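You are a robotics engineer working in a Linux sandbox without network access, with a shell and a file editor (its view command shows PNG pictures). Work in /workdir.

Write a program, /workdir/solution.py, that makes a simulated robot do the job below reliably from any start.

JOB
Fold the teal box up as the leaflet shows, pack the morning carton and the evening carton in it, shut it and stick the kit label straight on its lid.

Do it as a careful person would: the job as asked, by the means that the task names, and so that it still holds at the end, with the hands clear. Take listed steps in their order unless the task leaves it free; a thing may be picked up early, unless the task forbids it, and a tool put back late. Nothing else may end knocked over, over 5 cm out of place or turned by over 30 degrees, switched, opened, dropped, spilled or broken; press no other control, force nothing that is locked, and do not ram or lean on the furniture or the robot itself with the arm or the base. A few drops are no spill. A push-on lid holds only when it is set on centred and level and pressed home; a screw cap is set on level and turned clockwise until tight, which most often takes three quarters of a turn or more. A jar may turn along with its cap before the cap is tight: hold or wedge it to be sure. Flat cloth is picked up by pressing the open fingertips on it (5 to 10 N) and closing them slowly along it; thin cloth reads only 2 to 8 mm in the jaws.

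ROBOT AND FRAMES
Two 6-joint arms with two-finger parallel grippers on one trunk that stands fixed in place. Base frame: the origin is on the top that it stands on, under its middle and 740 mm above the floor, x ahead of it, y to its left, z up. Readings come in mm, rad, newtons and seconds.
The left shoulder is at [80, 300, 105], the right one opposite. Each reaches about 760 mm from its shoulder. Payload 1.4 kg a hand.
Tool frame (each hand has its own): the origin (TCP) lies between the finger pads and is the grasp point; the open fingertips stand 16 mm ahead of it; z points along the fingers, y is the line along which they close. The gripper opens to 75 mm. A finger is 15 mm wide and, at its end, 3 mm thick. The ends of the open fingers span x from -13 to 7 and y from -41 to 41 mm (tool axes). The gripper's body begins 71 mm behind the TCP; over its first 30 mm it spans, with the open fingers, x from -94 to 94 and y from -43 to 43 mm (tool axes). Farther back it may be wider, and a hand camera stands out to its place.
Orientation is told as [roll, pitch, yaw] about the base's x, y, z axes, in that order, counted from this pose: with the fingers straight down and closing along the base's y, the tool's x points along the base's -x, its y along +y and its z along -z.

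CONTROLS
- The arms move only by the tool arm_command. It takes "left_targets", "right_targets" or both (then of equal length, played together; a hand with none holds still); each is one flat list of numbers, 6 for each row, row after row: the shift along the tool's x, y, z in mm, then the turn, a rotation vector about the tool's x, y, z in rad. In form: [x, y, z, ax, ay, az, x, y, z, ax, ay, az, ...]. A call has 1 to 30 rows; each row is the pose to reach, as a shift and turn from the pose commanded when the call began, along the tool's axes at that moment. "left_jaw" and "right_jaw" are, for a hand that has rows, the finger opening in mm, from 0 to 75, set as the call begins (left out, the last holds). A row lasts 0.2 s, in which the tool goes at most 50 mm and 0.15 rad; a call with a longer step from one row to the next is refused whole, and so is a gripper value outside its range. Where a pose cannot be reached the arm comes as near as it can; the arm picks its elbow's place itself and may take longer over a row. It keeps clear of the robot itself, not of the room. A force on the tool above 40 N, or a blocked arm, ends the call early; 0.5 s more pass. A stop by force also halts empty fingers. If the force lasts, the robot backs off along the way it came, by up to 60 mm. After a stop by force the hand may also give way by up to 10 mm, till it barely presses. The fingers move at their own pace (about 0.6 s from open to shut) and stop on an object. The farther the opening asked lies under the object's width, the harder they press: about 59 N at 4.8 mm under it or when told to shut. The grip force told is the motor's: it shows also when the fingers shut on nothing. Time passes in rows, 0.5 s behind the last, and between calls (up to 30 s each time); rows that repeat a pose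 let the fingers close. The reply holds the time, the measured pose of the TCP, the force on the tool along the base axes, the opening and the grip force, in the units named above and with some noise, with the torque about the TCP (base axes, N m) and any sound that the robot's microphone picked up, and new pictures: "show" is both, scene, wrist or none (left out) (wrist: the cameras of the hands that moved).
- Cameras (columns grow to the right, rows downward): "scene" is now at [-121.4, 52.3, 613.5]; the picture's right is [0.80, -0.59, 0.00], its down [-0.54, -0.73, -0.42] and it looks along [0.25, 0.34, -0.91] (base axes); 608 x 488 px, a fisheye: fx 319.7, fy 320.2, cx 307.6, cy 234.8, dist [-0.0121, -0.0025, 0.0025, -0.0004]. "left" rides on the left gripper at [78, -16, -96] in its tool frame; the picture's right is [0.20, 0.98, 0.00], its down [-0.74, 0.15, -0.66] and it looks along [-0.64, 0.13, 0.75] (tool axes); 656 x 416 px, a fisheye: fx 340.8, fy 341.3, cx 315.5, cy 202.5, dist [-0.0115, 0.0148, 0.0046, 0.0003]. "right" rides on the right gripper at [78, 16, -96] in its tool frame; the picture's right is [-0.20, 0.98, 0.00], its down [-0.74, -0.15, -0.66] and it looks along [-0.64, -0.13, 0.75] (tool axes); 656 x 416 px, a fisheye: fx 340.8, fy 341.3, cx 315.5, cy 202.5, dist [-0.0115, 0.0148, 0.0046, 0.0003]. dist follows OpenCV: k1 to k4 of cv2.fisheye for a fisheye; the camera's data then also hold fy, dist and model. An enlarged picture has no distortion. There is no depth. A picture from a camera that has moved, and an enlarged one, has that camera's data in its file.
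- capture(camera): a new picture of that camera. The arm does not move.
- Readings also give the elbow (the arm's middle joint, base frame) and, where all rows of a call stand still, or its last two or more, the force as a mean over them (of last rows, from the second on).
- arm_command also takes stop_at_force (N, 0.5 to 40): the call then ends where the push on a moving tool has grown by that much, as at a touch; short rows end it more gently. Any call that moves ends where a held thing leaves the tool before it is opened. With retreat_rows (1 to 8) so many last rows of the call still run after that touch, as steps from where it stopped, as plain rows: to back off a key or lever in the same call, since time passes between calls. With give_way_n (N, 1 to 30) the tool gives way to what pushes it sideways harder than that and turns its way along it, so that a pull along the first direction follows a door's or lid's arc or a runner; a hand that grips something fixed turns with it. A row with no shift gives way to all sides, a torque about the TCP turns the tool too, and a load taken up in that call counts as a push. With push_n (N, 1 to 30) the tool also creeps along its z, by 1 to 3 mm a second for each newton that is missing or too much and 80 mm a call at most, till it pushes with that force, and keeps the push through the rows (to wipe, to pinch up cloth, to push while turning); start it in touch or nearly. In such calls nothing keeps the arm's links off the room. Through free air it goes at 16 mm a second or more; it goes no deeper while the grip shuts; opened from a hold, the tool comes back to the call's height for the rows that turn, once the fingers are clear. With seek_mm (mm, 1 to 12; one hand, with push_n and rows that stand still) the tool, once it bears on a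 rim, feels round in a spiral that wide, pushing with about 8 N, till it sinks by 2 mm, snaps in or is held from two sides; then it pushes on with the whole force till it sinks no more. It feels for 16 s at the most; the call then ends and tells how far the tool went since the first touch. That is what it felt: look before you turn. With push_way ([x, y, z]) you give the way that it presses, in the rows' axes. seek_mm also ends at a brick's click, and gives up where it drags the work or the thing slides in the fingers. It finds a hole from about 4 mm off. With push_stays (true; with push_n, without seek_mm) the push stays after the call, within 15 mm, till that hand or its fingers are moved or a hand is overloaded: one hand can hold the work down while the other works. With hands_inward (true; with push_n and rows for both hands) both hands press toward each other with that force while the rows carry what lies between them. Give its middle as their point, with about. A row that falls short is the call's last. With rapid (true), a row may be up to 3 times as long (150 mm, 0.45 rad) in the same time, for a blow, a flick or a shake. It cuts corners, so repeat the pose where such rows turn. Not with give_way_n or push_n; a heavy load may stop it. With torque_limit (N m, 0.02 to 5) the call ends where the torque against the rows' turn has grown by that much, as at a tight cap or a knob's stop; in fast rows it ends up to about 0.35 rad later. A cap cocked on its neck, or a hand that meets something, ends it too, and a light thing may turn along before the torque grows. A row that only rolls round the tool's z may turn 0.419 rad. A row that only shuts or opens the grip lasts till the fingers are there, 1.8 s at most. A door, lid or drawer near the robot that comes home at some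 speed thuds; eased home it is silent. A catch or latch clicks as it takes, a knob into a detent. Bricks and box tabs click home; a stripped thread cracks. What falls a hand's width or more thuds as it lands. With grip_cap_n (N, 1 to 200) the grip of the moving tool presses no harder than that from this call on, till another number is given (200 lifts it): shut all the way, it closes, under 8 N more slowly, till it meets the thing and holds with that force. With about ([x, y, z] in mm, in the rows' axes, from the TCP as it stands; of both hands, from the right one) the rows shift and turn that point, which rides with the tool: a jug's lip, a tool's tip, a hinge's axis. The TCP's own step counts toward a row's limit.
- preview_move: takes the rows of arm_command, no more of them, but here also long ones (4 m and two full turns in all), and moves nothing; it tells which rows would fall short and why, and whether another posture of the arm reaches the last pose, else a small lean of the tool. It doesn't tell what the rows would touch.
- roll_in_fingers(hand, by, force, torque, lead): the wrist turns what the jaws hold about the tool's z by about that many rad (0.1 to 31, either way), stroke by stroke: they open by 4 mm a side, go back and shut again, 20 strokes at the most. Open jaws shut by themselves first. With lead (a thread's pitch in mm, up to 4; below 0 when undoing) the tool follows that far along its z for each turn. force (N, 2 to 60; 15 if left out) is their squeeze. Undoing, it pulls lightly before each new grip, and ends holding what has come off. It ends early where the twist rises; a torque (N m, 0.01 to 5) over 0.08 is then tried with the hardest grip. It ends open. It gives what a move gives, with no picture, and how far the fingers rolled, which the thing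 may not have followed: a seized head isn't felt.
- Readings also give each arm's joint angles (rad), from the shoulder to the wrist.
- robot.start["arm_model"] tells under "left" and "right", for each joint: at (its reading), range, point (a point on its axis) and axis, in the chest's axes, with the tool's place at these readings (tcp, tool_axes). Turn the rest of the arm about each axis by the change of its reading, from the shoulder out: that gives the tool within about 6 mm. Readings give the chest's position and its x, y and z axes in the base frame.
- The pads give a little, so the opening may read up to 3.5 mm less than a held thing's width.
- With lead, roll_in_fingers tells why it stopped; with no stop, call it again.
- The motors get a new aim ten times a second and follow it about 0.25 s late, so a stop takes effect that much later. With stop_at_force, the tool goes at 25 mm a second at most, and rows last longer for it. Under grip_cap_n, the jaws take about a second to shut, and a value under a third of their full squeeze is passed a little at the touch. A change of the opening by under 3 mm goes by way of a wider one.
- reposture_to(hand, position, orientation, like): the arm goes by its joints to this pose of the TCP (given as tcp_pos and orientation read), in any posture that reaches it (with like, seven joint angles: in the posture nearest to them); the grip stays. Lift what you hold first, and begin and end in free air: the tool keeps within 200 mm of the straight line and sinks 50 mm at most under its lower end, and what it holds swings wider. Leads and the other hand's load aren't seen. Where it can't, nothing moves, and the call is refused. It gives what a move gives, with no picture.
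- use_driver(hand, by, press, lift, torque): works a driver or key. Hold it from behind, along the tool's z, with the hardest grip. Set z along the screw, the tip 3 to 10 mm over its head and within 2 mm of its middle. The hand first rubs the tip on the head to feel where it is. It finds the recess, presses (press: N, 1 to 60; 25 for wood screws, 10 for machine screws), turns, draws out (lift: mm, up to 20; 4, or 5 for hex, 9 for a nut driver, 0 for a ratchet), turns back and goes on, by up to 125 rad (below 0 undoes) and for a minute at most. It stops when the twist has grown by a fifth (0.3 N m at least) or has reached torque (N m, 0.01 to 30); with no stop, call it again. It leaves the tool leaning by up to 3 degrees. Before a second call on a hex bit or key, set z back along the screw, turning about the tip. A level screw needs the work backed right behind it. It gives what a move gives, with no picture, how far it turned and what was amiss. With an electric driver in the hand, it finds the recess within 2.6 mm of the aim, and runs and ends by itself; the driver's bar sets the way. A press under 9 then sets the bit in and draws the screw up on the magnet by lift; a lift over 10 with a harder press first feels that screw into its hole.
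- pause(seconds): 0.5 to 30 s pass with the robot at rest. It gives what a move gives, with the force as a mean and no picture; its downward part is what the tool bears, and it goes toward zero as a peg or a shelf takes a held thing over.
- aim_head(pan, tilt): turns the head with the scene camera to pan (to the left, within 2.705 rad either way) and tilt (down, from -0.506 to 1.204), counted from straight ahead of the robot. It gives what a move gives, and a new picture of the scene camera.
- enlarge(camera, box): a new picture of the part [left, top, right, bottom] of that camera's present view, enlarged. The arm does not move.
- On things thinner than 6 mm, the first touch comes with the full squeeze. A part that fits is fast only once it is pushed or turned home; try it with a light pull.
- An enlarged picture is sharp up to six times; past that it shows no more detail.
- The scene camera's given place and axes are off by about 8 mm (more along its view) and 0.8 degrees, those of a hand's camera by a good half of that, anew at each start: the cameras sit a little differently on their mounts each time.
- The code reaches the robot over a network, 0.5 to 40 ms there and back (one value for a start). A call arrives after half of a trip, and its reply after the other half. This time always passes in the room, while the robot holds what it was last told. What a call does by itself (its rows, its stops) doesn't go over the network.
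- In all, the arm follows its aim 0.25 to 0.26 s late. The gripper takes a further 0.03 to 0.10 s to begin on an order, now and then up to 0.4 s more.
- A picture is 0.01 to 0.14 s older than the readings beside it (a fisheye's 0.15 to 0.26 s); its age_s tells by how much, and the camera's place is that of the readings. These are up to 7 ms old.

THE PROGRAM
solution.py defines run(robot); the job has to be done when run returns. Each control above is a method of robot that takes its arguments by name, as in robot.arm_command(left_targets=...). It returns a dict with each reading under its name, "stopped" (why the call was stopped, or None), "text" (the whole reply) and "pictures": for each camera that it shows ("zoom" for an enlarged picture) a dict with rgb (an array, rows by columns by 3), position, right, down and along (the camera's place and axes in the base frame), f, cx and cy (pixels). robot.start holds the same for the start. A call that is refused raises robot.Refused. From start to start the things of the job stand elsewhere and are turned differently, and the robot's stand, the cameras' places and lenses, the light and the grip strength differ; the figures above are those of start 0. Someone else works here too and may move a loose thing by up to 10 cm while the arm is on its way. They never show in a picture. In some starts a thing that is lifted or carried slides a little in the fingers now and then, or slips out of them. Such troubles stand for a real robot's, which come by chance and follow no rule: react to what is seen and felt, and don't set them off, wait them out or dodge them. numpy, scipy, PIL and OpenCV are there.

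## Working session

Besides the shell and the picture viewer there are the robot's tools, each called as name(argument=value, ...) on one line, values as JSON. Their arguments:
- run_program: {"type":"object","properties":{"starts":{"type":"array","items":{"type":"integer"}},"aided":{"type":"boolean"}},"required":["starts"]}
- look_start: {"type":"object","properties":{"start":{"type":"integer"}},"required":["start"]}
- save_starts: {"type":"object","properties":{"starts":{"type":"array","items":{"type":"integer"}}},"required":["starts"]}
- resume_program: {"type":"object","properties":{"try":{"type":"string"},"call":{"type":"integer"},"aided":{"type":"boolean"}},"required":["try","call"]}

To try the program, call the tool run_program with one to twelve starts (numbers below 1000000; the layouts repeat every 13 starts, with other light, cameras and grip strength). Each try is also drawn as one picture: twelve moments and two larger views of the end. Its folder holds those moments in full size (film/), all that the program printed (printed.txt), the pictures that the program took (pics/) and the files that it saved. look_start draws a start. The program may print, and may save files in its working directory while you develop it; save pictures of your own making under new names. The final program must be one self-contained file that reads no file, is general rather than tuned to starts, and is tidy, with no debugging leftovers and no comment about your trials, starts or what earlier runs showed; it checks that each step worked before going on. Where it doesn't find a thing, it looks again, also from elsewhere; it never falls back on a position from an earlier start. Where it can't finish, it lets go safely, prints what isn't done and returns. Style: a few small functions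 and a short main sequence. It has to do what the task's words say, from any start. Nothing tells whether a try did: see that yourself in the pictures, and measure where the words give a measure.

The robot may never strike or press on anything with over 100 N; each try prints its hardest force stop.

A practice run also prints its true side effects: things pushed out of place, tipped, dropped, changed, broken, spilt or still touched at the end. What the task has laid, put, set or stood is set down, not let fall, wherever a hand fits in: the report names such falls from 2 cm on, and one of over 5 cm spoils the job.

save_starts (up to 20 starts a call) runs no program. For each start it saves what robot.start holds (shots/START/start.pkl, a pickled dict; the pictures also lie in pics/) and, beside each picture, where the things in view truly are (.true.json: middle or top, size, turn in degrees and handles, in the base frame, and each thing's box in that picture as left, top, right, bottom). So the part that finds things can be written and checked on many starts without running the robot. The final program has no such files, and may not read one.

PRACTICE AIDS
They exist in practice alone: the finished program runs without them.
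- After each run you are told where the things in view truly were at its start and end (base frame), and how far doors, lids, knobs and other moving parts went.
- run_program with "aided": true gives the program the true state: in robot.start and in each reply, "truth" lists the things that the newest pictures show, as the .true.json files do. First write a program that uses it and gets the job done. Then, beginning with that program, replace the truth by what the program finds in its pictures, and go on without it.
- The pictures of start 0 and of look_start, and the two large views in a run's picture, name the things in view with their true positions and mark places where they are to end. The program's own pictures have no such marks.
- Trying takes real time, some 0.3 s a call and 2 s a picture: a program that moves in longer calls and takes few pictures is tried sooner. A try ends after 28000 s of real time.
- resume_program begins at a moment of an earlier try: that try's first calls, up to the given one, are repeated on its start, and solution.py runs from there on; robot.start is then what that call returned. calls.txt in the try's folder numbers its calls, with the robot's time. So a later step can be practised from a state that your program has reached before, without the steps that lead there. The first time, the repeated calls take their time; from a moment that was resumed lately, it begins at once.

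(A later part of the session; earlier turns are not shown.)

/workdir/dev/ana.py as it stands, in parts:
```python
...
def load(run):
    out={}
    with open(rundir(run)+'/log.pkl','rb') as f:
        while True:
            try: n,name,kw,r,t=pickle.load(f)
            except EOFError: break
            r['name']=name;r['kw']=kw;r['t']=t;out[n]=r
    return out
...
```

```bash
cd /workdir/dev; cat see.py cal.py geo.py fake.py rig0.py ana.py mont.py use.sh
```

```text
import cv2
import numpy as np
from scipy.ndimage import map_coordinates
from scipy.optimize import least_squares
from scipy.spatial.transform import Rotation
from kin import *

CARD = 3.0
# Right half of the flat blank's outline, counter-clockwise, in open runs.
OUTLINE = [
    [(10, -110.3), (85, -110.3)],
    [(85, -108), (107, -106.7), (131.1, -92.5), (131.1, -58.5)],
    [(133, -53), (147.5, -53)],
    [(147.5, -49), (210.5, -45.7), (210.5, -11)],
    [(210.5, 11), (210.5, 45.7), (147.5, 49)],
    [(147.5, 53), (133, 53)],
    [(131.1, 58.5), (131.1, 92.5), (107, 106.7), (90, 108)],
    [(92, 117), (102, 124), (111, 133), (120, 144), (127, 155.3), (127, 186), (78, 203)],
    [(72.8, 212), (72.8, 242.5), (71.2, 250), (66.8, 256.4), (60.4, 260.7), (52.8, 262.3), (0, 262.3)],
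]


class View:
    """A picture with its lens; points are given in the camera's own frame."""

    def __init__(self, picture):
        self.data, self.rgb = picture, picture["rgb"]
        axes = np.array([picture["right"], picture["down"], picture["along"]]).T
        self.told = frame(Rotation.from_matrix(axes).as_matrix(), picture["position"])
        self.pose = self.told
        r, g, b = cv2.split(self.rgb.astype(np.float32))
        self.teal = cv2.GaussianBlur(np.minimum(g, b + 10) - r, (0, 0), 0.7)
        self.level = np.median(self.teal[self.teal > 25]) if (self.teal > 25).any() else 50.0

    def pixels(self, points, pose=None):
        d = carry(inverse(self.pose if pose is None else pose), points)
        p = self.data
        if p.get("model") == "fisheye":
            r = np.maximum(np.hypot(d[..., 0], d[..., 1]), 1e-9)
            angle = np.arctan2(r, d[..., 2])
            scale = angle * np.polyval([*p["dist"][::-1], 1], angle**2) / r
        else:
            scale = 1 / np.maximum(d[..., 2], 1e-6)
        return d[..., :2] * scale[..., None] * [p["f"], p.get("fy", p["f"])] + [p["cx"], p["cy"]]

    def plan(self, image, plane, xs, ys):
        """The image as it lies in the xy plane of a frame, rows along ys."""
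        X, Y = np.meshgrid(xs, ys)
        uv = self.pixels(carry(plane, np.dstack([X, Y, 0 * X]))).astype(np.float32)
        return cv2.remap(image, uv[..., 0], uv[..., 1], cv2.INTER_LINEAR)


def outline_points(step=5.0):
    points, normals = [], []
    for run in OUTLINE:
        for a, b in zip(np.array(run[:-1], float), np.array(run[1:], float)):
            n, d = max(1, int(np.linalg.norm(b - a) / step)), unit(b - a)
            for t in (np.arange(n) + 0.5) / n:
                for s in (1, -1):
                    points.append([*((a + t * (b - a)) * [s, 1]), CARD])
                    normals.append([d[1] * s, -d[0], 0])
    return np.array(points), np.array(normals)


def teal_edges(view, pose, points, normals, reach):
    """Where the teal ends near each outline point: pixel, outward direction and whether it was found."""
    uv = view.pixels(points, pose)
    along = unit(view.pixels(points + 0.5 * np.cross(normals, [0, 0, 1]), pose) - uv)
    out = np.c_[along[:, 1], -along[:, 0]]
    out *= np.sign(((view.pixels(points + 0.5 * normals, pose) - uv) * out).sum(1))[:, None]
    steps = np.arange(-reach - 3, reach + 3.01, 0.5)
    line = uv[:, None] + steps[None, :, None] * out[:, None]
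    teal = map_coordinates(view.teal, [line[..., 1], line[..., 0]], order=1, cval=np.nan)
    drop = np.nan_to_num(teal[:, :-8] - teal[:, 8:], nan=-99) - 0.002 * view.level * np.abs(steps[4:-4])
    k = np.clip(drop.argmax(1), 2, len(steps) - 11)
    window = teal[np.arange(len(k))[:, None], k[:, None] + np.arange(-2, 11)]
    weight = np.clip(-np.diff(window), 0, None) ** 2
    at = steps[k] - 0.75 + 0.5 * (weight @ np.arange(12)) / (weight.sum(1) + 1e-9)
    found = (window[:, 0] - window[:, -1] > 0.5 * view.level) & np.isfinite(at)
    return uv + np.nan_to_num(at)[:, None] * out, out, found


def match_blank(view, guess, span, angles, cell=2.5):
    """Best place of the blank's shape in the view within span of a guess, and how well it fits."""
    half = np.array([p for run in OUTLINE for p in run])
    shape = np.c_[np.r_[half, half[::-1] * [-1, 1]], np.zeros(2 * len(half))]
    n, m = int(290 / cell), int(span / cell)
    grid = np.arange(-n - m, n + m + 1) * cell
    seen = view.plan((view.teal > 0.5 * view.level).astype(np.float32), guess @ shift(z=CARD), grid, grid)
    best = (-1.0, guess)
    for angle in angles:
        filled = np.zeros((2 * n + 1, 2 * n + 1), np.float32)
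        cv2.fillPoly(filled, [np.round(carry(turn("z", angle), shape)[:, :2] / cell + n).astype(np.int32)], 1)
        rim = filled - cv2.GaussianBlur(filled, (0, 0), 12 / cell)
        _, score, _, (i, j) = cv2.minMaxLoc(cv2.matchTemplate(seen, rim / (rim * filled).sum(), cv2.TM_CCORR))
        if score > best[0]:
            best = (score, guess @ shift((i - m) * cell, (j - m) * cell) @ turn("z", angle))
    return best[1], best[0]


def sight_blank(view, guess):
    """The camera's pose in the flat blank's frame with a weight matrix for its errors, or None."""
    points, normals = outline_points()
    pose = inverse(match_blank(view, guess, 60, np.radians(np.arange(-8, 9, 2)))[0]) @ view.pose
    for reach in (20, 14, 8, 4, 3):
        uv, out, ok = teal_edges(view, pose, points, normals, reach)
        if ok.sum() < 50:
            return None

        def misses(row):
            off = view.pixels(points[ok], pose @ from_row(row)) - uv[ok]
            return np.r_[(off * out[ok]).sum(1), 0.03 * row[:3], 6 * row[3:]]

        fit = least_squares(misses, np.zeros(6), loss="cauchy", f_scale=reach / 6, x_scale=[1] * 3 + [0.004] * 3)
        pose = pose @ from_row(fit.x)
    good = np.abs(fit.fun[:-6]) < 1.0
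    if good.sum() < 50 or good.mean() < 0.7:
        return None
    J = np.array([(misses(d) - misses(-d))[:-6][good] / (2 * d.sum()) for d in np.diag([0.1] * 3 + [5e-4] * 3)])
    return pose, np.linalg.cholesky(J @ J.T / good.sum() + 1e-9 * np.eye(6)).T


TIP_MARKS = np.array([[5.7, 38.3, 15.0], [5.7, -38.3, 15.0]])


def sight_fingertips(view, mount):
    """Pixels of the two open fingertips where they stand out against the teal card, else None."""
    tips = []
    for mark in TIP_MARKS:
        tip, root = view.pixels([mark, mark + [-4, 3 * np.sign(mark[1]), -35]], mount)
        u, v = np.round(tip).astype(int)
        patch = cv2.resize(view.teal[v - 45:v + 75, u - 60:u + 60], None, fx=4, fy=4, interpolation=cv2.INTER_CUBIC)
        _, labels, stats, _ = cv2.connectedComponentsWithStats((patch < 0.6 * np.percentile(patch, 65)).astype(np.uint8))
        if len(stats) < 2 or np.percentile(patch, 40) < 0.5 * view.level:
            return None
        rows, cols = np.nonzero(labels == 1 + stats[1:, cv2.CC_STAT_AREA].argmax())
        if rows.min() == 0:
            return None
        spots = (np.c_[cols, rows] - 1.5) / 4 + [u - 60, v - 45]
        ahead = spots @ unit(tip - root)
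        tips.append(spots[ahead > ahead.max() - 1.5].mean(0))
    return np.array(tips)
from see import *

# Joint zeros, flex of joints 2 to 5 under gravity, pose of the arm's foot, pose of the camera on its mount.
ERROR_MEAN = np.array([0] * 6 + [0.0015, 0.001, 0.009, 0.015] + [0] * 12, float)
ERROR_SPREAD = np.array([0.025] * 6 + [0.001, 0.001, 0.005, 0.008] + [3, 3, 3, 0.02, 0.02, 1e-6] + [4, 4, 7] + [0.006] * 3)


def mount(hand):
    s = SIDE[hand]
    return aim([78.3, -16.3 * s, -96.8], [-0.642, 0.134 * s, 0.755], [0.204 * s, 0.979, 0])


def gravity_torques(hand, q):
    """Rough load of the arm's own weight on joints 2 to 5, in N m."""
    frames = links(hand, q)
    centres = [carry(F, c) for F, c in zip(frames, ([0, 0, 132], [122, 0, 54], [55, 0, 0], [5, 0, 0], [-40, 0, -90]))]
    masses = np.array([1.5, 1.0, 0.47, 0.4, 0.7])
    torques = []
    for i, F in enumerate(frames[:4]):
        lever, axis = masses[i:] @ (centres[i:] - F[:3, 3]), F[:3, 1 if i < 3 else 2]
        torques.append(9.81e-3 * (lever[0] * axis[1] - lever[1] * axis[0]))
    return np.array(torques)


def true_pose(hand, errors, q, torques=None):
    torques = gravity_torques(hand, q) if torques is None else torques
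    foot = shift(60, 300 * SIDE[hand], 64)
    bent = q + errors[:6] + np.r_[0, errors[6:10] * torques, 0]
    return foot @ from_row(errors[10:16]) @ inverse(foot) @ forward(hand, bent)


def place(x, y, yaw):
    return shift(x, y) @ turn("z", yaw)


def place_of(T):
    return np.array([T[0, 3], T[1, 3], np.arctan2(T[1, 0], T[0, 0])])


def fit_errors(sights, tips, touches, blanks):
    """Errors of both arms and places of the blank that explain what the hands saw and felt.

    sights: (hand, joints, index into blanks, camera pose in the blank's frame, weights)
    tips: (hand, view, fingertip pixels); touches: (hand, joints, point of the tool, its height)
    """
    loads = {id(q): gravity_torques(hand, q) for hand, q, *_ in sights + touches}
    n = len(ERROR_MEAN)

    def unpack(v):
        errors = {hand: ERROR_MEAN + ERROR_SPREAD * v[i * n:(i + 1) * n] for i, hand in enumerate(SIDE)}
        return errors, [B @ place(*d) for B, d in zip(blanks, v[2 * n:].reshape(-1, 3) * [30, 30, 0.1])]

    def misses(v):
        errors, places = unpack(v)
        mounts = {hand: mount(hand) @ from_row(errors[hand][16:]) for hand in SIDE}
        out = [v]
        for hand, q, k, seen, weights in sights:
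            camera = true_pose(hand, errors[hand], q, loads[id(q)]) @ mounts[hand]
            out.append(weights @ to_row(inverse(places[k] @ seen) @ camera) / 0.3)
        for hand, view, pixels in tips:
            out.append((view.pixels(TIP_MARKS, mounts[hand]) - pixels).ravel() / 0.7)
        for hand, q, point, height in touches:
            out.append([(carry(true_pose(hand, errors[hand], q, loads[id(q)]), point)[2] - height) / 0.4])
        return np.concatenate(out)

    fit = least_squares(misses, np.zeros(2 * n + 3 * len(blanks)), method="lm", ftol=1e-3)
    return *unpack(fit.x), fit.fun[len(fit.x):]
"""convex-piece model of the arms and the box, a z-buffer renderer and distances"""
import numpy as np, cv2, mujoco
from scipy.spatial import ConvexHull
from kin import *
def blk(x,y,z): return np.array([(a,b,c) for a in x for b in y for c in z],float)
def cyl(a,b,r,n=14):
    a,b=np.array(a,float),np.array(b,float);d=unit(b-a);u=unit(np.cross(d,[.3,.5,.8]));v=np.cross(d,u)
    return np.array([e+r*(np.cos(t)*u+np.sin(t)*v) for e in (a,b) for t in np.arange(n)*2*np.pi/n])
SEC=[(16,-5,5.8,0,1.8),(-11,-30,6,0.6,6.6),(-32,-50,6.3,2,15),(-48,-72,6.5,3,21.5),(-58,-94,6.6,3.5,25),(-66,-95,6.6,3.5,25)]
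FINGER=[np.array([(x,y,z) for z,x0,x1,y0,y1 in SEC[i:i+2] for x in (x0,x1) for y in (y0,y1)],float) for i in range(5)]
def parts(h):
    s=SIDE[h];c=np.array([78.3,-16.3*s,-96.8]);C=aim(c,[-.642,.134*s,.755],[.204*s,.979,0])
    return {0:[('upper',np.r_[cyl((0,-32,0),(0,32,0),33),cyl((0,-32,264),(0,32,264),33)])],
     1:[('elbow',np.r_[cyl((0,-46,0),(0,46,0),34),blk((40,70),(-42,42),(35,85))]),('fore',np.r_[blk((70,),(-27,27),(35,85)),cyl((245,-34,60),(245,34,60),31)])],
     2:[('w4',blk((-10,45),(-36,36),(-10,60))),('m5',cyl((74,0,33),(74,0,92),31))],
     3:[('m6',cyl((-32,0,0),(34,0,0),31))],
     4:[('motor',cyl((-44,0,-150),(-44,0,-88),29)),('plate',blk((-95,6.5),(-43,43),(-90,-66))),('lump',blk((-93,-73),(-15,15),(-112,-90))),('stalk',cyl((-18,-4*s,-126),(80,-17*s,-114),6,6)),('cam',carry(C,blk((-12,12),(-12,12),(-26,-2))))]}
def arm_pieces(h,q,w):
    F=links(h,q);o=[(h[0].upper()+n,F[i],v) for i,ps in PARTS[h].items() for n,v in ps]
    for s in (1,-1): o+=[(f"{h[0].upper()}f{'+-'[s<0]}{i}",F[4]@shift(y=s*w/2),v*[1,s,1]) for i,v in enumerate(FINGER)]
    return o
PARTS={h:parts(h) for h in SIDE}
# name: parent, crease axis ('x' or 'y' = direction in which the panel runs out), sign, crease place, polygon
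PANELS={'base':(None,None,0,0,[(-88.2,-51.5),(88.2,-51.5),(88.2,51.5),(-88.2,51.5)]),
 'F':('base','y',-1,51.5,[(-85,-51.5),(85,-51.5),(85,-110.3),(-85,-110.3)]),'B':('base','y',1,51.5,[(-85,51.5),(85,51.5),(85,110.5),(-85,110.5)]),
 'lid':('B','y',1,110.5,[(-76.6,110.5),(76.6,110.5),(76.6,210),(-76.6,210)]),'tuck':('lid','y',1,210,[(s*x,y) for s in (1,-1) for x,y in ((72.8,210),(72.8,242.5),(66.8,256.4),(52.8,262.3))])}
for c,s in (('r',1),('l',-1)):
    m=lambda P,t=1:[(s*x,t*y) for x,y in P]
    ear=[(85,54.8),(127.5,54.8),(131.1,58.5),(131.1,92.5),(107,106.7),(85,108)]
    PANELS.update({c+'O':('base','x',s,88.2,m([(88.2,-53),(147.3,-53),(147.3,53),(88.2,53)])),c+'T':(c+'O','x',s,147.3,m([(147.3,-49),(154.1,-48.6),(154.1,48.6),(147.3,49)])),
     c+'I':(c+'T','x',s,154.1,m([(154.1,-48.6),(210.5,-45.7),(210.5,45.7),(154.1,48.6)])),c+'fe':('F','x',s,85,m(ear,-1)),c+'be':('B','x',s,85,m(ear)),
     c+'w':('lid','x',s,76.6,m([(76.6,112.5),(84,113.3),(92,117),(102,124),(111,133),(120,144),(127,155.3),(127,186),(76.6,203.5)]))})
def panel_frames(A,hz=1.5):
    o={}
    for n,(p,ax,s,c,_) in PANELS.items():
        if p is None: o[n]=np.eye(4);continue
        a=np.radians(A.get(n,0));S=shift(s*c,0,hz) if ax=='x' else shift(0,s*c,hz)
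        o[n]=o[p]@S@(turn('y',-s*a) if ax=='x' else turn('x',s*a))@inverse(S)
    return o
PV={n:np.array([(x,y,z) for x,y in P[4] for z in (0,3)],float) for n,P in PANELS.items()}
def box_pieces(B,A): return [(n,B@F,PV[n]) for n,F in panel_frames(A).items()]
class Dist:
    def __init__(s,extra=()):
        ps=arm_pieces('left',np.ones(6),0)+arm_pieces('right',np.ones(6),0)+box_pieces(np.eye(4),{})+list(extra);s.id={p[0]:i for i,p in enumerate(ps)}
        x='<mujoco><asset>'+''.join(f'<mesh name="m{i}" vertex="{" ".join(map(str,p[2].ravel()/100))}"/>' for i,p in enumerate(ps))+'</asset><worldbody>'+''.join(f'<body mocap="true"><geom type="mesh" mesh="m{i}"/></body>' for i in range(len(ps)))+'</worldbody></mujoco>'
        s.m=mujoco.MjModel.from_xml_string(x);s.d=mujoco.MjData(s.m)
    def put(s,ps):
        I=[s.id[p[0]] for p in ps];T=np.array([p[1] for p in ps]);s.d.mocap_pos[I]=T[:,:3,3]/100;s.d.mocap_quat[I]=Rotation.from_matrix(T[:,:3,:3]).as_quat()[:,[3,0,1,2]];return np.array(I)
    def near(s,a,b,far=30):
        I,J=s.put(a),s.put(b);mujoco.mj_kinematics(s.m,s.d);P,r=s.d.geom_xpos,s.m.geom_rbound;o=[]
        for i,j in zip(*np.nonzero(np.linalg.norm(P[I,None]-P[J],axis=2)-r[I,None]-r[J]<far/100)):
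            d=mujoco.mj_geomDistance(s.m,s.d,I[i],J[j],far/100,None)*100
            if d<far-1e-6: o.append((round(d,1),a[i][0],b[j][0]))
        return sorted(o)
HULL={}
def draw(ps,C,size=(500,400),f=900,proj=None,bg=None):
    W,H=size;Z=np.zeros((H,W),np.float32);im=np.full((H,W,3),225,np.uint8) if bg is None else bg.copy();ID=np.zeros((H,W),np.int32);I=inverse(C)
    for k,(n,T,v) in enumerate(ps):
        if n not in HULL: hl=ConvexHull(v);HULL[n]=(hl.simplices,hl.equations[:,:3])
        M=I@T;p=carry(M,v)
        if p[:,2].min()<15: continue
        uv=p[:,:2]/p[:,2:]*f+[W/2,H/2] if proj is None else proj(carry(T,v))
        col=np.array((60,190,180) if n in PANELS else (230,140,110) if n[0]=='L' else (130,140,240) if n[0]=='R' else (220,220,120))
        for t,N in zip(HULL[n][0],HULL[n][1]@M[:3,:3].T):
            if N@p[t[0]]>=0: continue
            q=uv[t];x0,y0=np.maximum(np.floor(q.min(0)).astype(int),0);x1,y1=np.minimum(np.ceil(q.max(0)).astype(int)+1,[W,H]);A=np.c_[q,np.ones(3)]
            if x1<=x0 or y1<=y0 or abs(np.linalg.det(A))<.5: continue
            m=np.zeros((y1-y0,x1-x0),np.uint8);cv2.fillConvexPoly(m,((q-[x0,y0])*16).astype(np.int32),1,8,4)
            c=np.linalg.solve(A,1/p[t,2]);z=np.minimum(c[0]*np.arange(x0,x1)+c[1]*np.arange(y0,y1)[:,None]+c[2],(1/p[t,2]).max());m=(m>0)&(z>Z[y0:y1,x0:x1])
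            Z[y0:y1,x0:x1][m]=z[m];im[y0:y1,x0:x1][m]=col*(.45+.55*abs(N@unit([-.35,-.6,-.7])));ID[y0:y1,x0:x1][m]=k+1
    e=(ID!=np.roll(ID,1,0))|(ID!=np.roll(ID,1,1));im[e]=im[e]*.5
    return im,ID
def eye(p,at): z=unit(np.array(at,float)-p);return aim(p,z,np.cross(z,[0,0,1]) if abs(z[2])<.999 else [0,-1,0])
"""kinematic stand-in for the robot: checks limits and steps"""
import sys,os,pickle,importlib,numpy as np
from kin import *
from geo import *
D=Dist()
class Refused(Exception): pass
class Fake:
    Refused=Refused
    def __init__(s,no):
        s.start=pickle.load(open(f'/workdir/shots/{no%13}/start.pkl','rb'));s.st=dict(s.start);s.T={h:rpy_pose(s.st[h+'_tcp_pos'],s.st[h+'_orientation']) for h in SIDE};s.n=0;s.t=0
    def set(s,h,T):
        s.T[h]=T;s.st=dict(s.st);s.st[h+'_tcp_pos']=T[:3,3];s.st[h+'_orientation']=pose_rpy(T)
    def reposture_to(s,hand,position,orientation):
        s.n+=1;s.t+=1.3;T=rpy_pose(position,orientation)
        if margin(hand,T)<.02: print(s.n,'LIMIT',hand,joints(hand,T).round(2).tolist())
        s.set(hand,T);return s.st
    def arm_command(s,**k):
        s.n+=1
        n=max(len(k.get(h+'_targets',[])) for h in SIDE)//6;worst=[]
        for i in range(n):
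            P=[arm_pieces(h,joints(h,s.T[h]@from_row(np.reshape(k[h+'_targets'],(-1,6))[i]) if h+'_targets' in k else s.T[h]),k.get(h+'_jaw',s.st[h+'_gripper_width'])) for h in SIDE];worst+=D.near(*P,8)[:1]
        if worst: print(s.n,'ARMS',min(worst))
        for h in SIDE:
            if h+'_targets' in k:
                P=[s.T[h]@from_row(r) for r in np.reshape(k[h+'_targets'],(-1,6))];n=len(P)
                w=min(P,key=lambda T:margin(h,T))
                if margin(h,w)<.045: print(s.n,'LIMIT',h,joints(h,w).round(2).tolist())
                for a,b in zip([s.T[h]]+P,P):
                    r=to_row(inverse(a)@b)
                    if np.linalg.norm(r[:3])>50 or np.linalg.norm(r[3:])>.15: print(s.n,'STEP',h,r.round(2).tolist())
                s.set(h,P[-1])
                if h+'_jaw' in k: s.st[h+'_gripper_width']=k[h+'_jaw']
        s.t+=.2*n+.5;return s.st
    def pause(s,seconds): s.n+=1;s.t+=seconds;return s.st
    def aim_head(s,**k): s.n+=1;return s.st
    def capture(s,**k): s.n+=1;return s.st
    def preview_move(s,**k): s.n+=1;return s.st
    def enlarge(s,**k): s.n+=1;return dict(s.st,pictures={'zoom':s.start['pictures']['scene']})
if __name__=='__main__':
    no=int(sys.argv[2]);os.makedirs(f'/tmp/fake_start{no}',exist_ok=True);m=importlib.import_module(sys.argv[1]);os.chdir(f'/tmp/fake_start{no}')
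    f=Fake(no);m.run(f);print('calls',f.n,'time',round(f.t))
import cv2, pickle, time, numpy as np
from kin import *
np.set_printoptions(precision=2,suppress=True,linewidth=170)
class Rec:
    """wraps the robot and records every call"""
    def __init__(s,robot):
        s.r=robot; s.start=robot.start; s.Refused=robot.Refused; s.f=open('log.pkl','wb'); s.n=0; s.last=robot.start
        s.dump('start',{},robot.start)
    def dump(s,name,kw,r):
        r2=dict(r); r2['pictures']={c:{k:v for k,v in p.items() if k!='rgb'} for c,p in r.get('pictures',{}).items()}
        for c,p in r.get('pictures',{}).items(): r2['pictures'][c]['png']=cv2.imencode('.png',p['rgb'])[1]
        pickle.dump((s.n,name,kw,r2,time.time()),s.f); s.f.flush()
    def __getattr__(s,name):
        def call(**kw):
            s.n+=1
            r=getattr(s.r,name)(**kw); s.dump(name,kw,r); s.last=r; return r
        return call
class Rig:
    def __init__(s,robot):
        s.r=Rec(robot); s.state=robot.start; s.cmd={h:s.read(h) for h in SIDE}; s.out=open('out.txt','w'); s.data=[]
    def log(s,*a): print(f'[{s.r.n}]',*a,file=s.out,flush=True)
    def read(s,h): return rpy_pose(s.state[h+'_tcp_pos'],s.state[h+'_orientation'])
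    def q(s,h): return np.delete(s.state[h+'_joint angles'],2)
    def repost(s,h,T):
        s.state=s.r.reposture_to(hand=h,position=[float(v) for v in T[:3,3]],orientation=[float(v) for v in pose_rpy(T)]); s.cmd[h]=T
        s.note(h)
    def note(s,h):
        qc=joints(h,s.cmd[h]); s.data.append((s.r.n,h,qc,s.q(h),s.cmd[h],s.read(h)))
        s.log(h,'cmd',s.cmd[h][:3,3],'err',s.read(h)[:3,3]-s.cmd[h][:3,3],'dq',np.round((s.q(h)-qc)*1000),'F',s.state[h+'_force'],s.state[h+'_gripper_width'],s.state['stopped'] or '')
        pickle.dump(s.data,open('data.pkl','wb'))
    def play(s,paths,jaws={},**kw):
        n=max(len(p) for p in paths.values())
        paths={h:list(p)+[p[-1]]*(n-len(p)) for h,p in paths.items()}
        for i in range(0,n,30):
            a=dict(kw)
            for h,p in paths.items():
                a[h+'_targets']=[float(v) for T in p[i:i+30] for v in to_row(inverse(s.cmd[h])@T)]
                if h in jaws: a[h+'_jaw']=jaws[h]
            s.state=s.r.arm_command(**a)
            for h,p in paths.items(): s.cmd[h]=p[i:i+30][-1]; s.note(h)
            if s.state['stopped']: break
        return s.state
    def go(s,h,T,jaw=None,step=30,swing=.12,**kw):
        return s.play({h:between(s.cmd[h],T,step,swing)},{} if jaw is None else {h:jaw},**kw)
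def project(p,P):
    d=(np.asarray(P,float)-p['position'])@np.array([p['right'],p['down'],p['along']]).T
    if p.get('model')=='fisheye':
        r=np.hypot(d[...,0],d[...,1]); th=np.arctan2(r,d[...,2]); k=p['dist']
        g=th*(1+k[0]*th**2+k[1]*th**4+k[2]*th**6+k[3]*th**8)/np.maximum(r,1e-9)
    else: g=1/d[...,2]
    return np.stack([p['cx']+p['f']*g*d[...,0],p['cy']+p.get('fy',p['f'])*g*d[...,1]],-1)
def zoom(rig,cam,p,P,half):
    u,v=project(p,P); H,W=p['rgb'].shape[:2]
    u=np.clip(u,half,W-half); v=np.clip(v,half,H-half)
    return rig.r.enlarge(camera=cam,box=[int(u-half),int(v-half),int(u+half),int(v+half)])['pictures']['zoom']
import sys,glob,pickle,json,numpy as np,cv2
sys.path.insert(0,'/workdir/dev')
from PIL import Image
from kin import *
from rig0 import project
from mont import mont
def rundir(run):
    a=str(run).split("_"); return sorted(glob.glob(f"/workdir/runs/{int(a[0]):03d}_"+(f"start{a[1]}" if len(a)>1 else "*")))[0]
def load(run):
    out={}
    with open(rundir(run)+'/log.pkl','rb') as f:
        while True:
            try: n,name,kw,r,t=pickle.load(f)
            except EOFError: break
            r['name']=name;r['kw']=kw;r['t']=t;out[n]=r
    return out
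def pic(run,n,cam=None):
    f=sorted(glob.glob(f'{rundir(run)}/pics/{n:03d}_{cam or "*"}.png'))[0]
    p=json.load(open(f[:-3]+'json'));p={k:(np.array(v) if isinstance(v,list) else v) for k,v in p.items()};p['rgb']=np.array(Image.open(f).convert('RGB'));return p
def tool(r,h): return rpy_pose(r[h+'_tcp_pos'],r[h+'_orientation'])
def ortho(p,T,xr,yr,s=3,grid=10):
    xs=np.arange(xr[0],xr[1],1/s);ys=np.arange(yr[1],yr[0],-1/s)
    X,Y=np.meshgrid(xs,ys);uv=project(p,carry(T,np.stack([X,Y,0*X],-1))).astype(np.float32)
    im=cv2.remap(p['rgb'],uv[...,0],uv[...,1],cv2.INTER_CUBIC)
    if grid:
        o=im.copy()
        for x in range(int(np.ceil(xr[0]/grid))*grid,xr[1],grid):
            u=int((x-xr[0])*s);cv2.line(o,(u,0),(u,len(ys)),(255,0,0) if x%(5*grid)==0 else (255,255,0),1)
        for y in range(int(np.ceil(yr[0]/grid))*grid,yr[1],grid):
            v=int((yr[1]-y)*s);cv2.line(o,(0,v),(len(xs),v),(255,0,0) if y%(5*grid)==0 else (255,255,0),1)
        im=cv2.addWeighted(im,.75,o,.25,0)
        for x in range(int(np.ceil(xr[0]/grid/5))*grid*5,xr[1],grid*5): cv2.putText(im,str(x),(int((x-xr[0])*s)+2,12),0,.4,(255,0,255))
        for y in range(int(np.ceil(yr[0]/grid/5))*grid*5,yr[1],grid*5): cv2.putText(im,str(y),(2,int((yr[1]-y)*s)-2),0,.4,(255,0,255))
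    return im

def lp(r,cam=None):
    c=cam or list(r['pictures'])[0]; p=dict(r['pictures'][c]); p['rgb']=cv2.imdecode(p['png'],1); return p
def truebox(r):
    t=[x for x in r['truth'] if x['name']=='teal box'][0]
    return shift(*t['centre'][:2],0)@turn('z',np.radians(t['yaw']))
import sys,glob,os
from PIL import Image,ImageDraw
def mont(files,cols=3,w=608,out='/workdir/pics/m.png'):
    ims=[Image.open(f).convert('RGB') if isinstance(f,str) else Image.fromarray(f) for f in files]
    ims=[i.resize((w,int(i.height*w/i.width)),Image.LANCZOS) for i in ims]
    rows=[ims[i:i+cols] for i in range(0,len(ims),cols)]
    W=Image.new('RGB',(w*min(cols,len(ims)),sum(max(i.height for i in r) for r in rows)));y=0;k=0
    for r in rows:
        for j,i in enumerate(r):
            if isinstance(files[k],str): ImageDraw.Draw(i).text((3,3),os.path.basename(files[k]),fill=(255,255,0))
            W.paste(i,(j*w,y));k+=1
        y+=max(i.height for i in r)
    g=float(os.environ.get('G',1))
    if g!=1: W=W.point(lambda v:255*(v/255)**g)
    W.save(out)
if __name__=='__main__':
    run,cols,w=sys.argv[1:4]
    from ana import rundir; d=rundir(run)
    fs=[]
    for a in sys.argv[4:]:
        if '-' in a:
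            lo,hi=a.split('-')
            for i in range(int(lo),int(hi)+1): fs+=sorted(glob.glob(f'{d}/pics/{i:03d}_*.png'))
        elif a.isdigit(): fs+=sorted(glob.glob(f'{d}/pics/{int(a):03d}_*.png'))
        else: fs+=sorted(glob.glob(f'{d}/{a}'))
    mont(fs,int(cols),int(w))
#!/bin/sh
printf 'import sys; sys.path.insert(0,"/workdir/dev")\nfrom %s import run\n' $1 > /workdir/solution.py
```

View /workdir/start0/pics/000_scene.png

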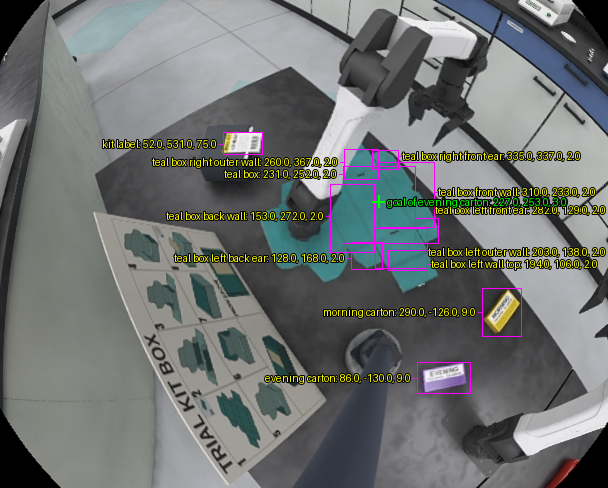

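```bash
cd /workdir; cat runs/008_start10/out.txt; ls runs/008_start10 runs/008_start10/pics runs/008_start10/film; cat runs/008_start10/calls.txt | cut -c1-150 | tail -20
```

```text
[4] hold tip [67.2 -0.5  7.2] err [ 1.8 -0.5  1.5] F [ -0.8   0.1 -12.1] w75 box [262, -20, 2] 93/0 
[6] in8 down tip [-218.9  -24.1    1.5] err [-1.9  0.9  1.5] F [ 0.6 -0.1 -2.3] w75 box [262, -20, 2] 93/0 
[7] push tip [-213.7  -22.8    1.3] err [-2.7  2.2  1.3] F [ 5.1  0.1 -2.8] w75 box [262, -20, 2] 93/0 
[8] arc 1.5 tip [-207.3  -22.6    2.2] err [ 2.8  2.4 -1. ] F [ 3.5 -0.2  1. ] w75 box [262, -20, 2] 93/0 
[9] arc 3 tip [-207.5  -22.6    6.2] err [ 2.6  2.4 -0.2] F [ 3.7 -0.3 -0.1] w75 box [262, -20, 2] 93/0 lO2
[10] arc 6 tip [-207.2  -22.4   11.1] err [ 2.3  2.6 -1.7] F [ 3.7 -0.5  0.1] w75 box [262, -20, 2] 93/0 lI1 lO3 lT2
[11] release tip [-222.   -24.8   14.1] err [ 0.5  0.2 -0. ] F [-0.2 -0.3  0.9] w75 box [262, -20, 2] 93/0 lI1 lT1
[12] in25 down tip [-216.8  -22.5    2.3] err [0.2 2.5 2.3] F [ 0.  -0.4 -1.8] w75 box [262, -20, 2] 93/0 lI1 lT1
[13] push tip [-207.6  -24.1    2.8] err [3.4 0.9 2.8] F [ 4.1  0.1 -3.2] w75 box [262, -20, 2] 93/0 lI1 lT1
[14] arc 1.5 tip [-206.8  -24.     4.1] err [3.3 1.  0.9] F [ 3.8  0.2 -1.1] w75 box [262, -20, 2] 93/0 lI1 lT1
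[15] arc 3 tip [-207.1  -23.8    5.7] err [ 2.9  1.2 -0.7] F [ 4.   0.3 -1.3] w75 box [262, -20, 2] 93/0 lI1 lO1 lT1
[16] arc 6 tip [-206.7  -23.9   11.6] err [ 2.9  1.1 -1.2] F [ 3.8  0.3 -1.2] w75 box [262, -20, 2] 93/0 lI2 lO4 lT2
[17] release tip [-221.2  -25.3   13.6] err [ 1.3 -0.3 -0.6] F [-0.7  0.   0.9] w75 box [262, -20, 2] 93/0 lI1 lT1
[18] in50 down tip [-217.4  -23.4    2.8] err [-0.4  1.6  2.8] F [ 0.3 -0.5 -2. ] w75 box [262, -20, 2] 93/0 lI1 lT1
[19] push tip [-209.   -24.9    4.2] err [2.  0.1 4.2] F [ 3.3 -0.4 -1.4] w75 box [262, -20, 2] 93/0 lI1 lT1
[20] arc 1.5 tip [-208.2  -25.3    4.8] err [ 2.  -0.3  1.6] F [ 3.3 -0.1  0.2] w75 box [262, -20, 2] 93/0 lI1 lT1
[21] arc 3 tip [-208.3  -25.4    5.5] err [ 1.7 -0.4 -0.9] F [3.3 0.2 0.3] w75 box [262, -20, 2] 93/0 lI1 lO1 lT1
[22] arc 6 tip [-208.2  -25.1   12.2] err [ 1.3 -0.1 -0.5] F [ 4.   0.1 -0.6] w75 box [262, -20, 2] 93/0 lI1 lO3 lT2
[23] release tip [-222.4  -25.3   13.5] err [ 0.1 -0.3 -0.7] F [-0.4 -0.   0.4] w75 box [262, -20, 2] 93/0 lI1 lT1
[24] out11 down tip [-218.5  -23.     1.7] err [-1.5  2.   1.7] F [ 0.6 -0.  -3.3] w0 box [262, -20, 2] 93/0 lI1 lT1
[25] push tip [-214.7  -22.6    2.4] err [-3.7  2.4  2.4] F [ 5.9  0.2 -5.4] w0 box [262, -20, 2] 93/0 lI1 lT1
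[26] arc 1.5 tip [-207.2  -22.1    4.8] err [2.9 2.9 1.6] F [ 3.7 -0.4 -0.1] w0 box [262, -20, 2] 93/0 lI1 lO1 lT1
[27] arc 3 tip [-207.2  -22.     6.9] err [2.8 3.  0.5] F [ 3.7 -0.4 -0. ] w0 box [262, -20, 2] 93/0 lI1 lO2 lT1
[28] arc 6 tip [-206.7  -21.7   11. ] err [ 2.8  3.3 -1.7] F [ 3.4 -0.4  1. ] w0 box [262, -20, 2] 93/0 lI1 lO3 lT2
[29] release tip [-221.9  -26.2   13.7] err [ 0.5 -1.2 -0.4] F [-0.3 -0.2  1.4] w0 box [262, -20, 2] 93/0 lI1 lT1
[30] out0 down tip [-218.6  -23.4    0.9] err [-1.6  1.6  0.9] F [ 0.3 -0.  -2.4] w0 box [262, -20, 2] 93/0 lI1 lT1
[31] push tip [-210.9  -22.4    1. ] err [0.1 2.6 1. ] F [ 4.3 -0.  -2.1] w0 box [262, -20, 2] 93/0 lI1 lT1
[32] arc 1.5 tip [-207.9  -23.     2.5] err [ 2.3  2.  -0.7] F [ 3.7 -0.1  0.5] w0 box [262, -20, 2] 93/0 lI1 lO1 lT1
[33] arc 3 tip [-207.8  -22.8    5.2] err [ 2.3  2.2 -1.1] F [ 3.8 -0.2  0.7] w0 box [262, -20, 2] 93/0 lI1 lO2 lT2
[34] arc 6 tip [-207.1  -22.8   11. ] err [ 2.5  2.2 -1.8] F [ 3.7 -0.2  1. ] w0 box [262, -20, 2] 93/0 lI3 lO3 lT3
[35] release tip [-222.   -26.2   15. ] err [ 0.4 -1.2  0.9] F [ 0.   0.  -0.4] w0 box [262, -20, 2] 93/0 lI1 lT1
[37] arc 6 tip [-207.2  -22.8   10.4] err [ 2.3  2.2 -2.3] F [ 3.6 -0.2  0.9] w0 box [262, -20, 2] 93/0 lI2 lO3 lT2
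[38] arc 12 tip [-205.2  -22.5   23.1] err [ 2.3  2.5 -2.3] F [ 3.5 -0.2  0.6] w0 box [262, -20, 2] 93/0 lI5 lO6 lT5
[39] arc 18 tip [-202.   -22.4   34.7] err [ 2.2  2.6 -3. ] F [ 3.4 -0.2  0.7] w0 box [262, -20, 2] 93/0 lI7 lO9 lT8
[40] arc 24 tip [-196.9  -22.2   47.3] err [ 2.7  2.8 -2.3] F [ 3.1 -0.3  0.1] w0 box [262, -20, 2] 93/0 lI10 lO13 lT11
[41] arc 30 tip [-190.4  -22.3   60.7] err [ 3.5  2.7 -0.3] F [ 2.8 -0.3 -2. ] w0 box [262, -20, 2] 93/0 lI11 lO18 lT12
[44] release tip [-215.4  -23.7   58.3] err [-0.4  1.3 -0.9] F [ 0.1 -0.2  0.9] w0 box [262, -20, 2] 93/0 lI-1 lO2 lT-1
runs/008_start10:
calls.txt
film
film.png
log.pkl
out.txt
pics
printed.txt
solution.py

runs/008_start10/film:
00_0s.png
01_2s.png
02_8s.png
03_15s.png
04_20s.png
05_26s.png
06_33s.png
07_39s.png
08_46s.png
09_51s.png
10_57s.png
11_59s.png

runs/008_start10/pics:
000_left.json
000_left.png
000_right.json
000_right.png
000_scene.json
000_scene.png
002_scene.json
002_scene.png
051_zoom.json
051_zoom.png
052_right.json
052_right.png
25 34.5 s arm_command
26 35.6 s arm_command
27 36.5 s arm_command
28 37.8 s arm_command
29 39.3 s arm_command
30 41.0 s arm_command
31 42.4 s arm_command
32 43.3 s arm_command
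33 44.2 s arm_command
34 45.6 s arm_command
35 47.1 s arm_command
36 49.4 s arm_command
37 50.9 s arm_command
38 52.4 s arm_command
39 53.9 s arm_command
40 55.4 s arm_command
41 57.0 s arm_command
42 57.0 s enlarge
43 57.0 s capture
44 58.9 s arm_command
```

View /workdir/runs/008_start10/film.png

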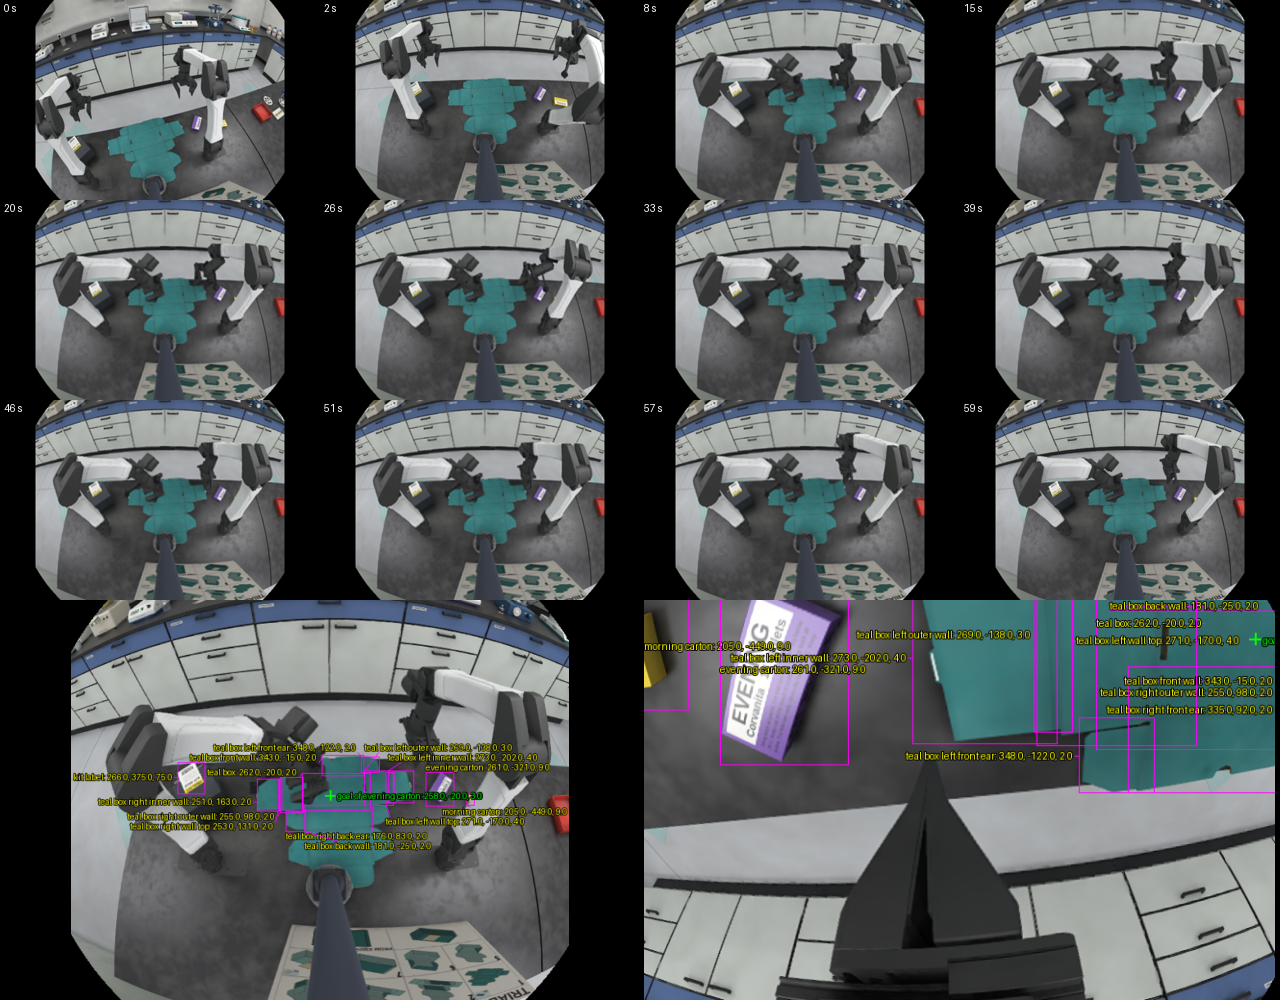

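```bash
cd /workdir; cat runs/008_start10/printed.txt; python3 -c "
import json
for t in json.load(open('shots/10/pics/000_scene.true.json')) if True else []: print(t)
" | cut -c1-420; ls shots/10 shots/10/pics
```

```text
time_s
things
shots/10:
pics
start.pkl

shots/10/pics:
000_left.json
000_left.png
000_left.true.json
000_right.json
000_right.png
000_right.true.json
000_scene.json
000_scene.png
000_scene.true.json
```

```bash
cd /workdir; python3 -c "
import json
for t in json.load(open('shots/10/pics/000_scene.true.json'))['things']: print(t)
" | cut -c1-520
```

```text
{'name': 'teal box', 'centre': [262.0, -20.0, 2.0], 'size': [176.0, 103.0, 3.0], 'yaw': 93.0, 'tilt': 0, 'foot_top_z': [0.0, 3.0], 'box': [225, 306, 315, 371]}
{'name': 'morning carton', 'centre': [205.0, -449.0, 9.0], 'size': [92.0, 45.0, 17.0], 'yaw': 78.0, 'tilt': 0, 'foot_top_z': [0.0, 17.0], 'box': [455, 291, 469, 312]}
{'name': 'teal box inside', 'top': [258.0, -20.0, 3.0], 'size': [132.0, 76.0], 'yaw': 93.0}
{'name': 'evening carton', 'centre': [261.0, -321.0, 9.0], 'size': [92.0, 45.0, 17.0], 'yaw': 141.0, 'tilt': 0, 'foot_top_z': [0.0, 17.0], 'box': [380, 281, 408, 322]}
{'name': 'kit label', 'centre': [266.0, 375.0, 75.0], 'size': [60.0, 85.0, 0.0], 'yaw': 127.0, 'tilt': 0, 'foot_top_z': [74.0, 76.0], 'box': [77, 329, 115, 375]}
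{'name': 'label feeder', 'centre': [234.0, 351.0, 38.0], 'size': [120.0, 118.0, 75.0], 'yaw': 127.0, 'tilt': 0, 'foot_top_z': [0.0, 75.0], 'box': [88, 329, 154, 409]}
{'name': 'teal box left inner wall', 'centre': [273.0, -202.0, 2.0], 'handles': [[274.0, -224.0, 2.0]], 'moves': 'turns', 'axis': [-1.0, -0.06, 0.0], 'pivot': [271.0, -174.0, 2.0], 'now': -0.0, 'shut_open': [90.0, 0.0], 'box': [326, 293, 366, 334]}
{'name': 'teal box left wall top', 'centre': [271.0, -170.0, 2.0], 'moves': 'turns', 'axis': [-1.0, -0.06, 0.0], 'pivot': [271.0, -167.0, 2.0], 'now': -0.0, 'shut_open': [90.0, 0.0], 'box': [324, 301, 343, 336]}
{'name': 'teal box left front ear', 'centre': [348.0, -122.0, 2.0], 'handles': [[345.0, -140.0, 2.0]], 'moves': 'turns', 'axis': [-1.0, -0.06, 0.0], 'pivot': [348.0, -100.0, 2.0], 'now': -0.0, 'shut_open': [90.0, 0.0], 'box': [291, 287, 316, 306]}
{'name': 'teal box right inner wall', 'centre': [251.0, 163.0, 2.0], 'handles': [[250.0, 184.0, 2.0]], 'moves': 'turns', 'axis': [1.0, 0.06, 0.0], 'pivot': [253.0, 134.0, 2.0], 'now': -0.0, 'shut_open': [90.0, 0.0], 'box': [175, 334, 207, 382]}
{'name': 'teal box left outer wall', 'centre': [269.0, -138.0, 2.0], 'moves': 'turns', 'axis': [-1.0, -0.06, 0.0], 'pivot': [267.0, -108.0, 2.0], 'now': -0.0, 'shut_open': [90.0, 0.0], 'box': [299, 299, 341, 345]}
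{'name': 'teal box right front ear', 'centre': [335.0, 92.0, 2.0], 'handles': [[330.0, 109.0, 2.0]], 'moves': 'turns', 'axis': [1.0, 0.06, 0.0], 'pivot': [338.0, 70.0, 2.0], 'now': -0.0, 'shut_open': [90.0, 0.0], 'box': [205, 308, 227, 333]}
{'name': 'teal box right wall top', 'centre': [253.0, 131.0, 2.0], 'moves': 'turns', 'axis': [1.0, 0.06, 0.0], 'pivot': [253.0, 127.0, 2.0], 'now': -0.0, 'shut_open': [90.0, 0.0], 'box': [199, 337, 209, 375]}
{'name': 'teal box right outer wall', 'centre': [255.0, 98.0, 2.0], 'moves': 'turns', 'axis': [1.0, 0.06, 0.0], 'pivot': [257.0, 68.0, 2.0], 'now': -0.0, 'shut_open': [90.0, 0.0], 'box': [201, 327, 237, 378]}
{'name': 'teal box left back ear', 'centre': [189.0, -132.0, 2.0], 'handles': [[194.0, -149.0, 2.0]], 'moves': 'turns', 'axis': [-1.0, -0.06, 0.0], 'pivot': [185.0, -109.0, 2.0], 'now': 0.0, 'shut_open': [90.0, 0.0], 'box': [314, 340, 342, 368]}
{'name': 'teal box front wall', 'centre': [342.0, -15.0, 2.0], 'moves': 'turns', 'axis': [0.06, -1.0, 0.0], 'pivot': [313.0, -17.0, 2.0], 'now': 0.0, 'shut_open': [90.0, 0.0], 'box': [222, 287, 298, 330]}
```

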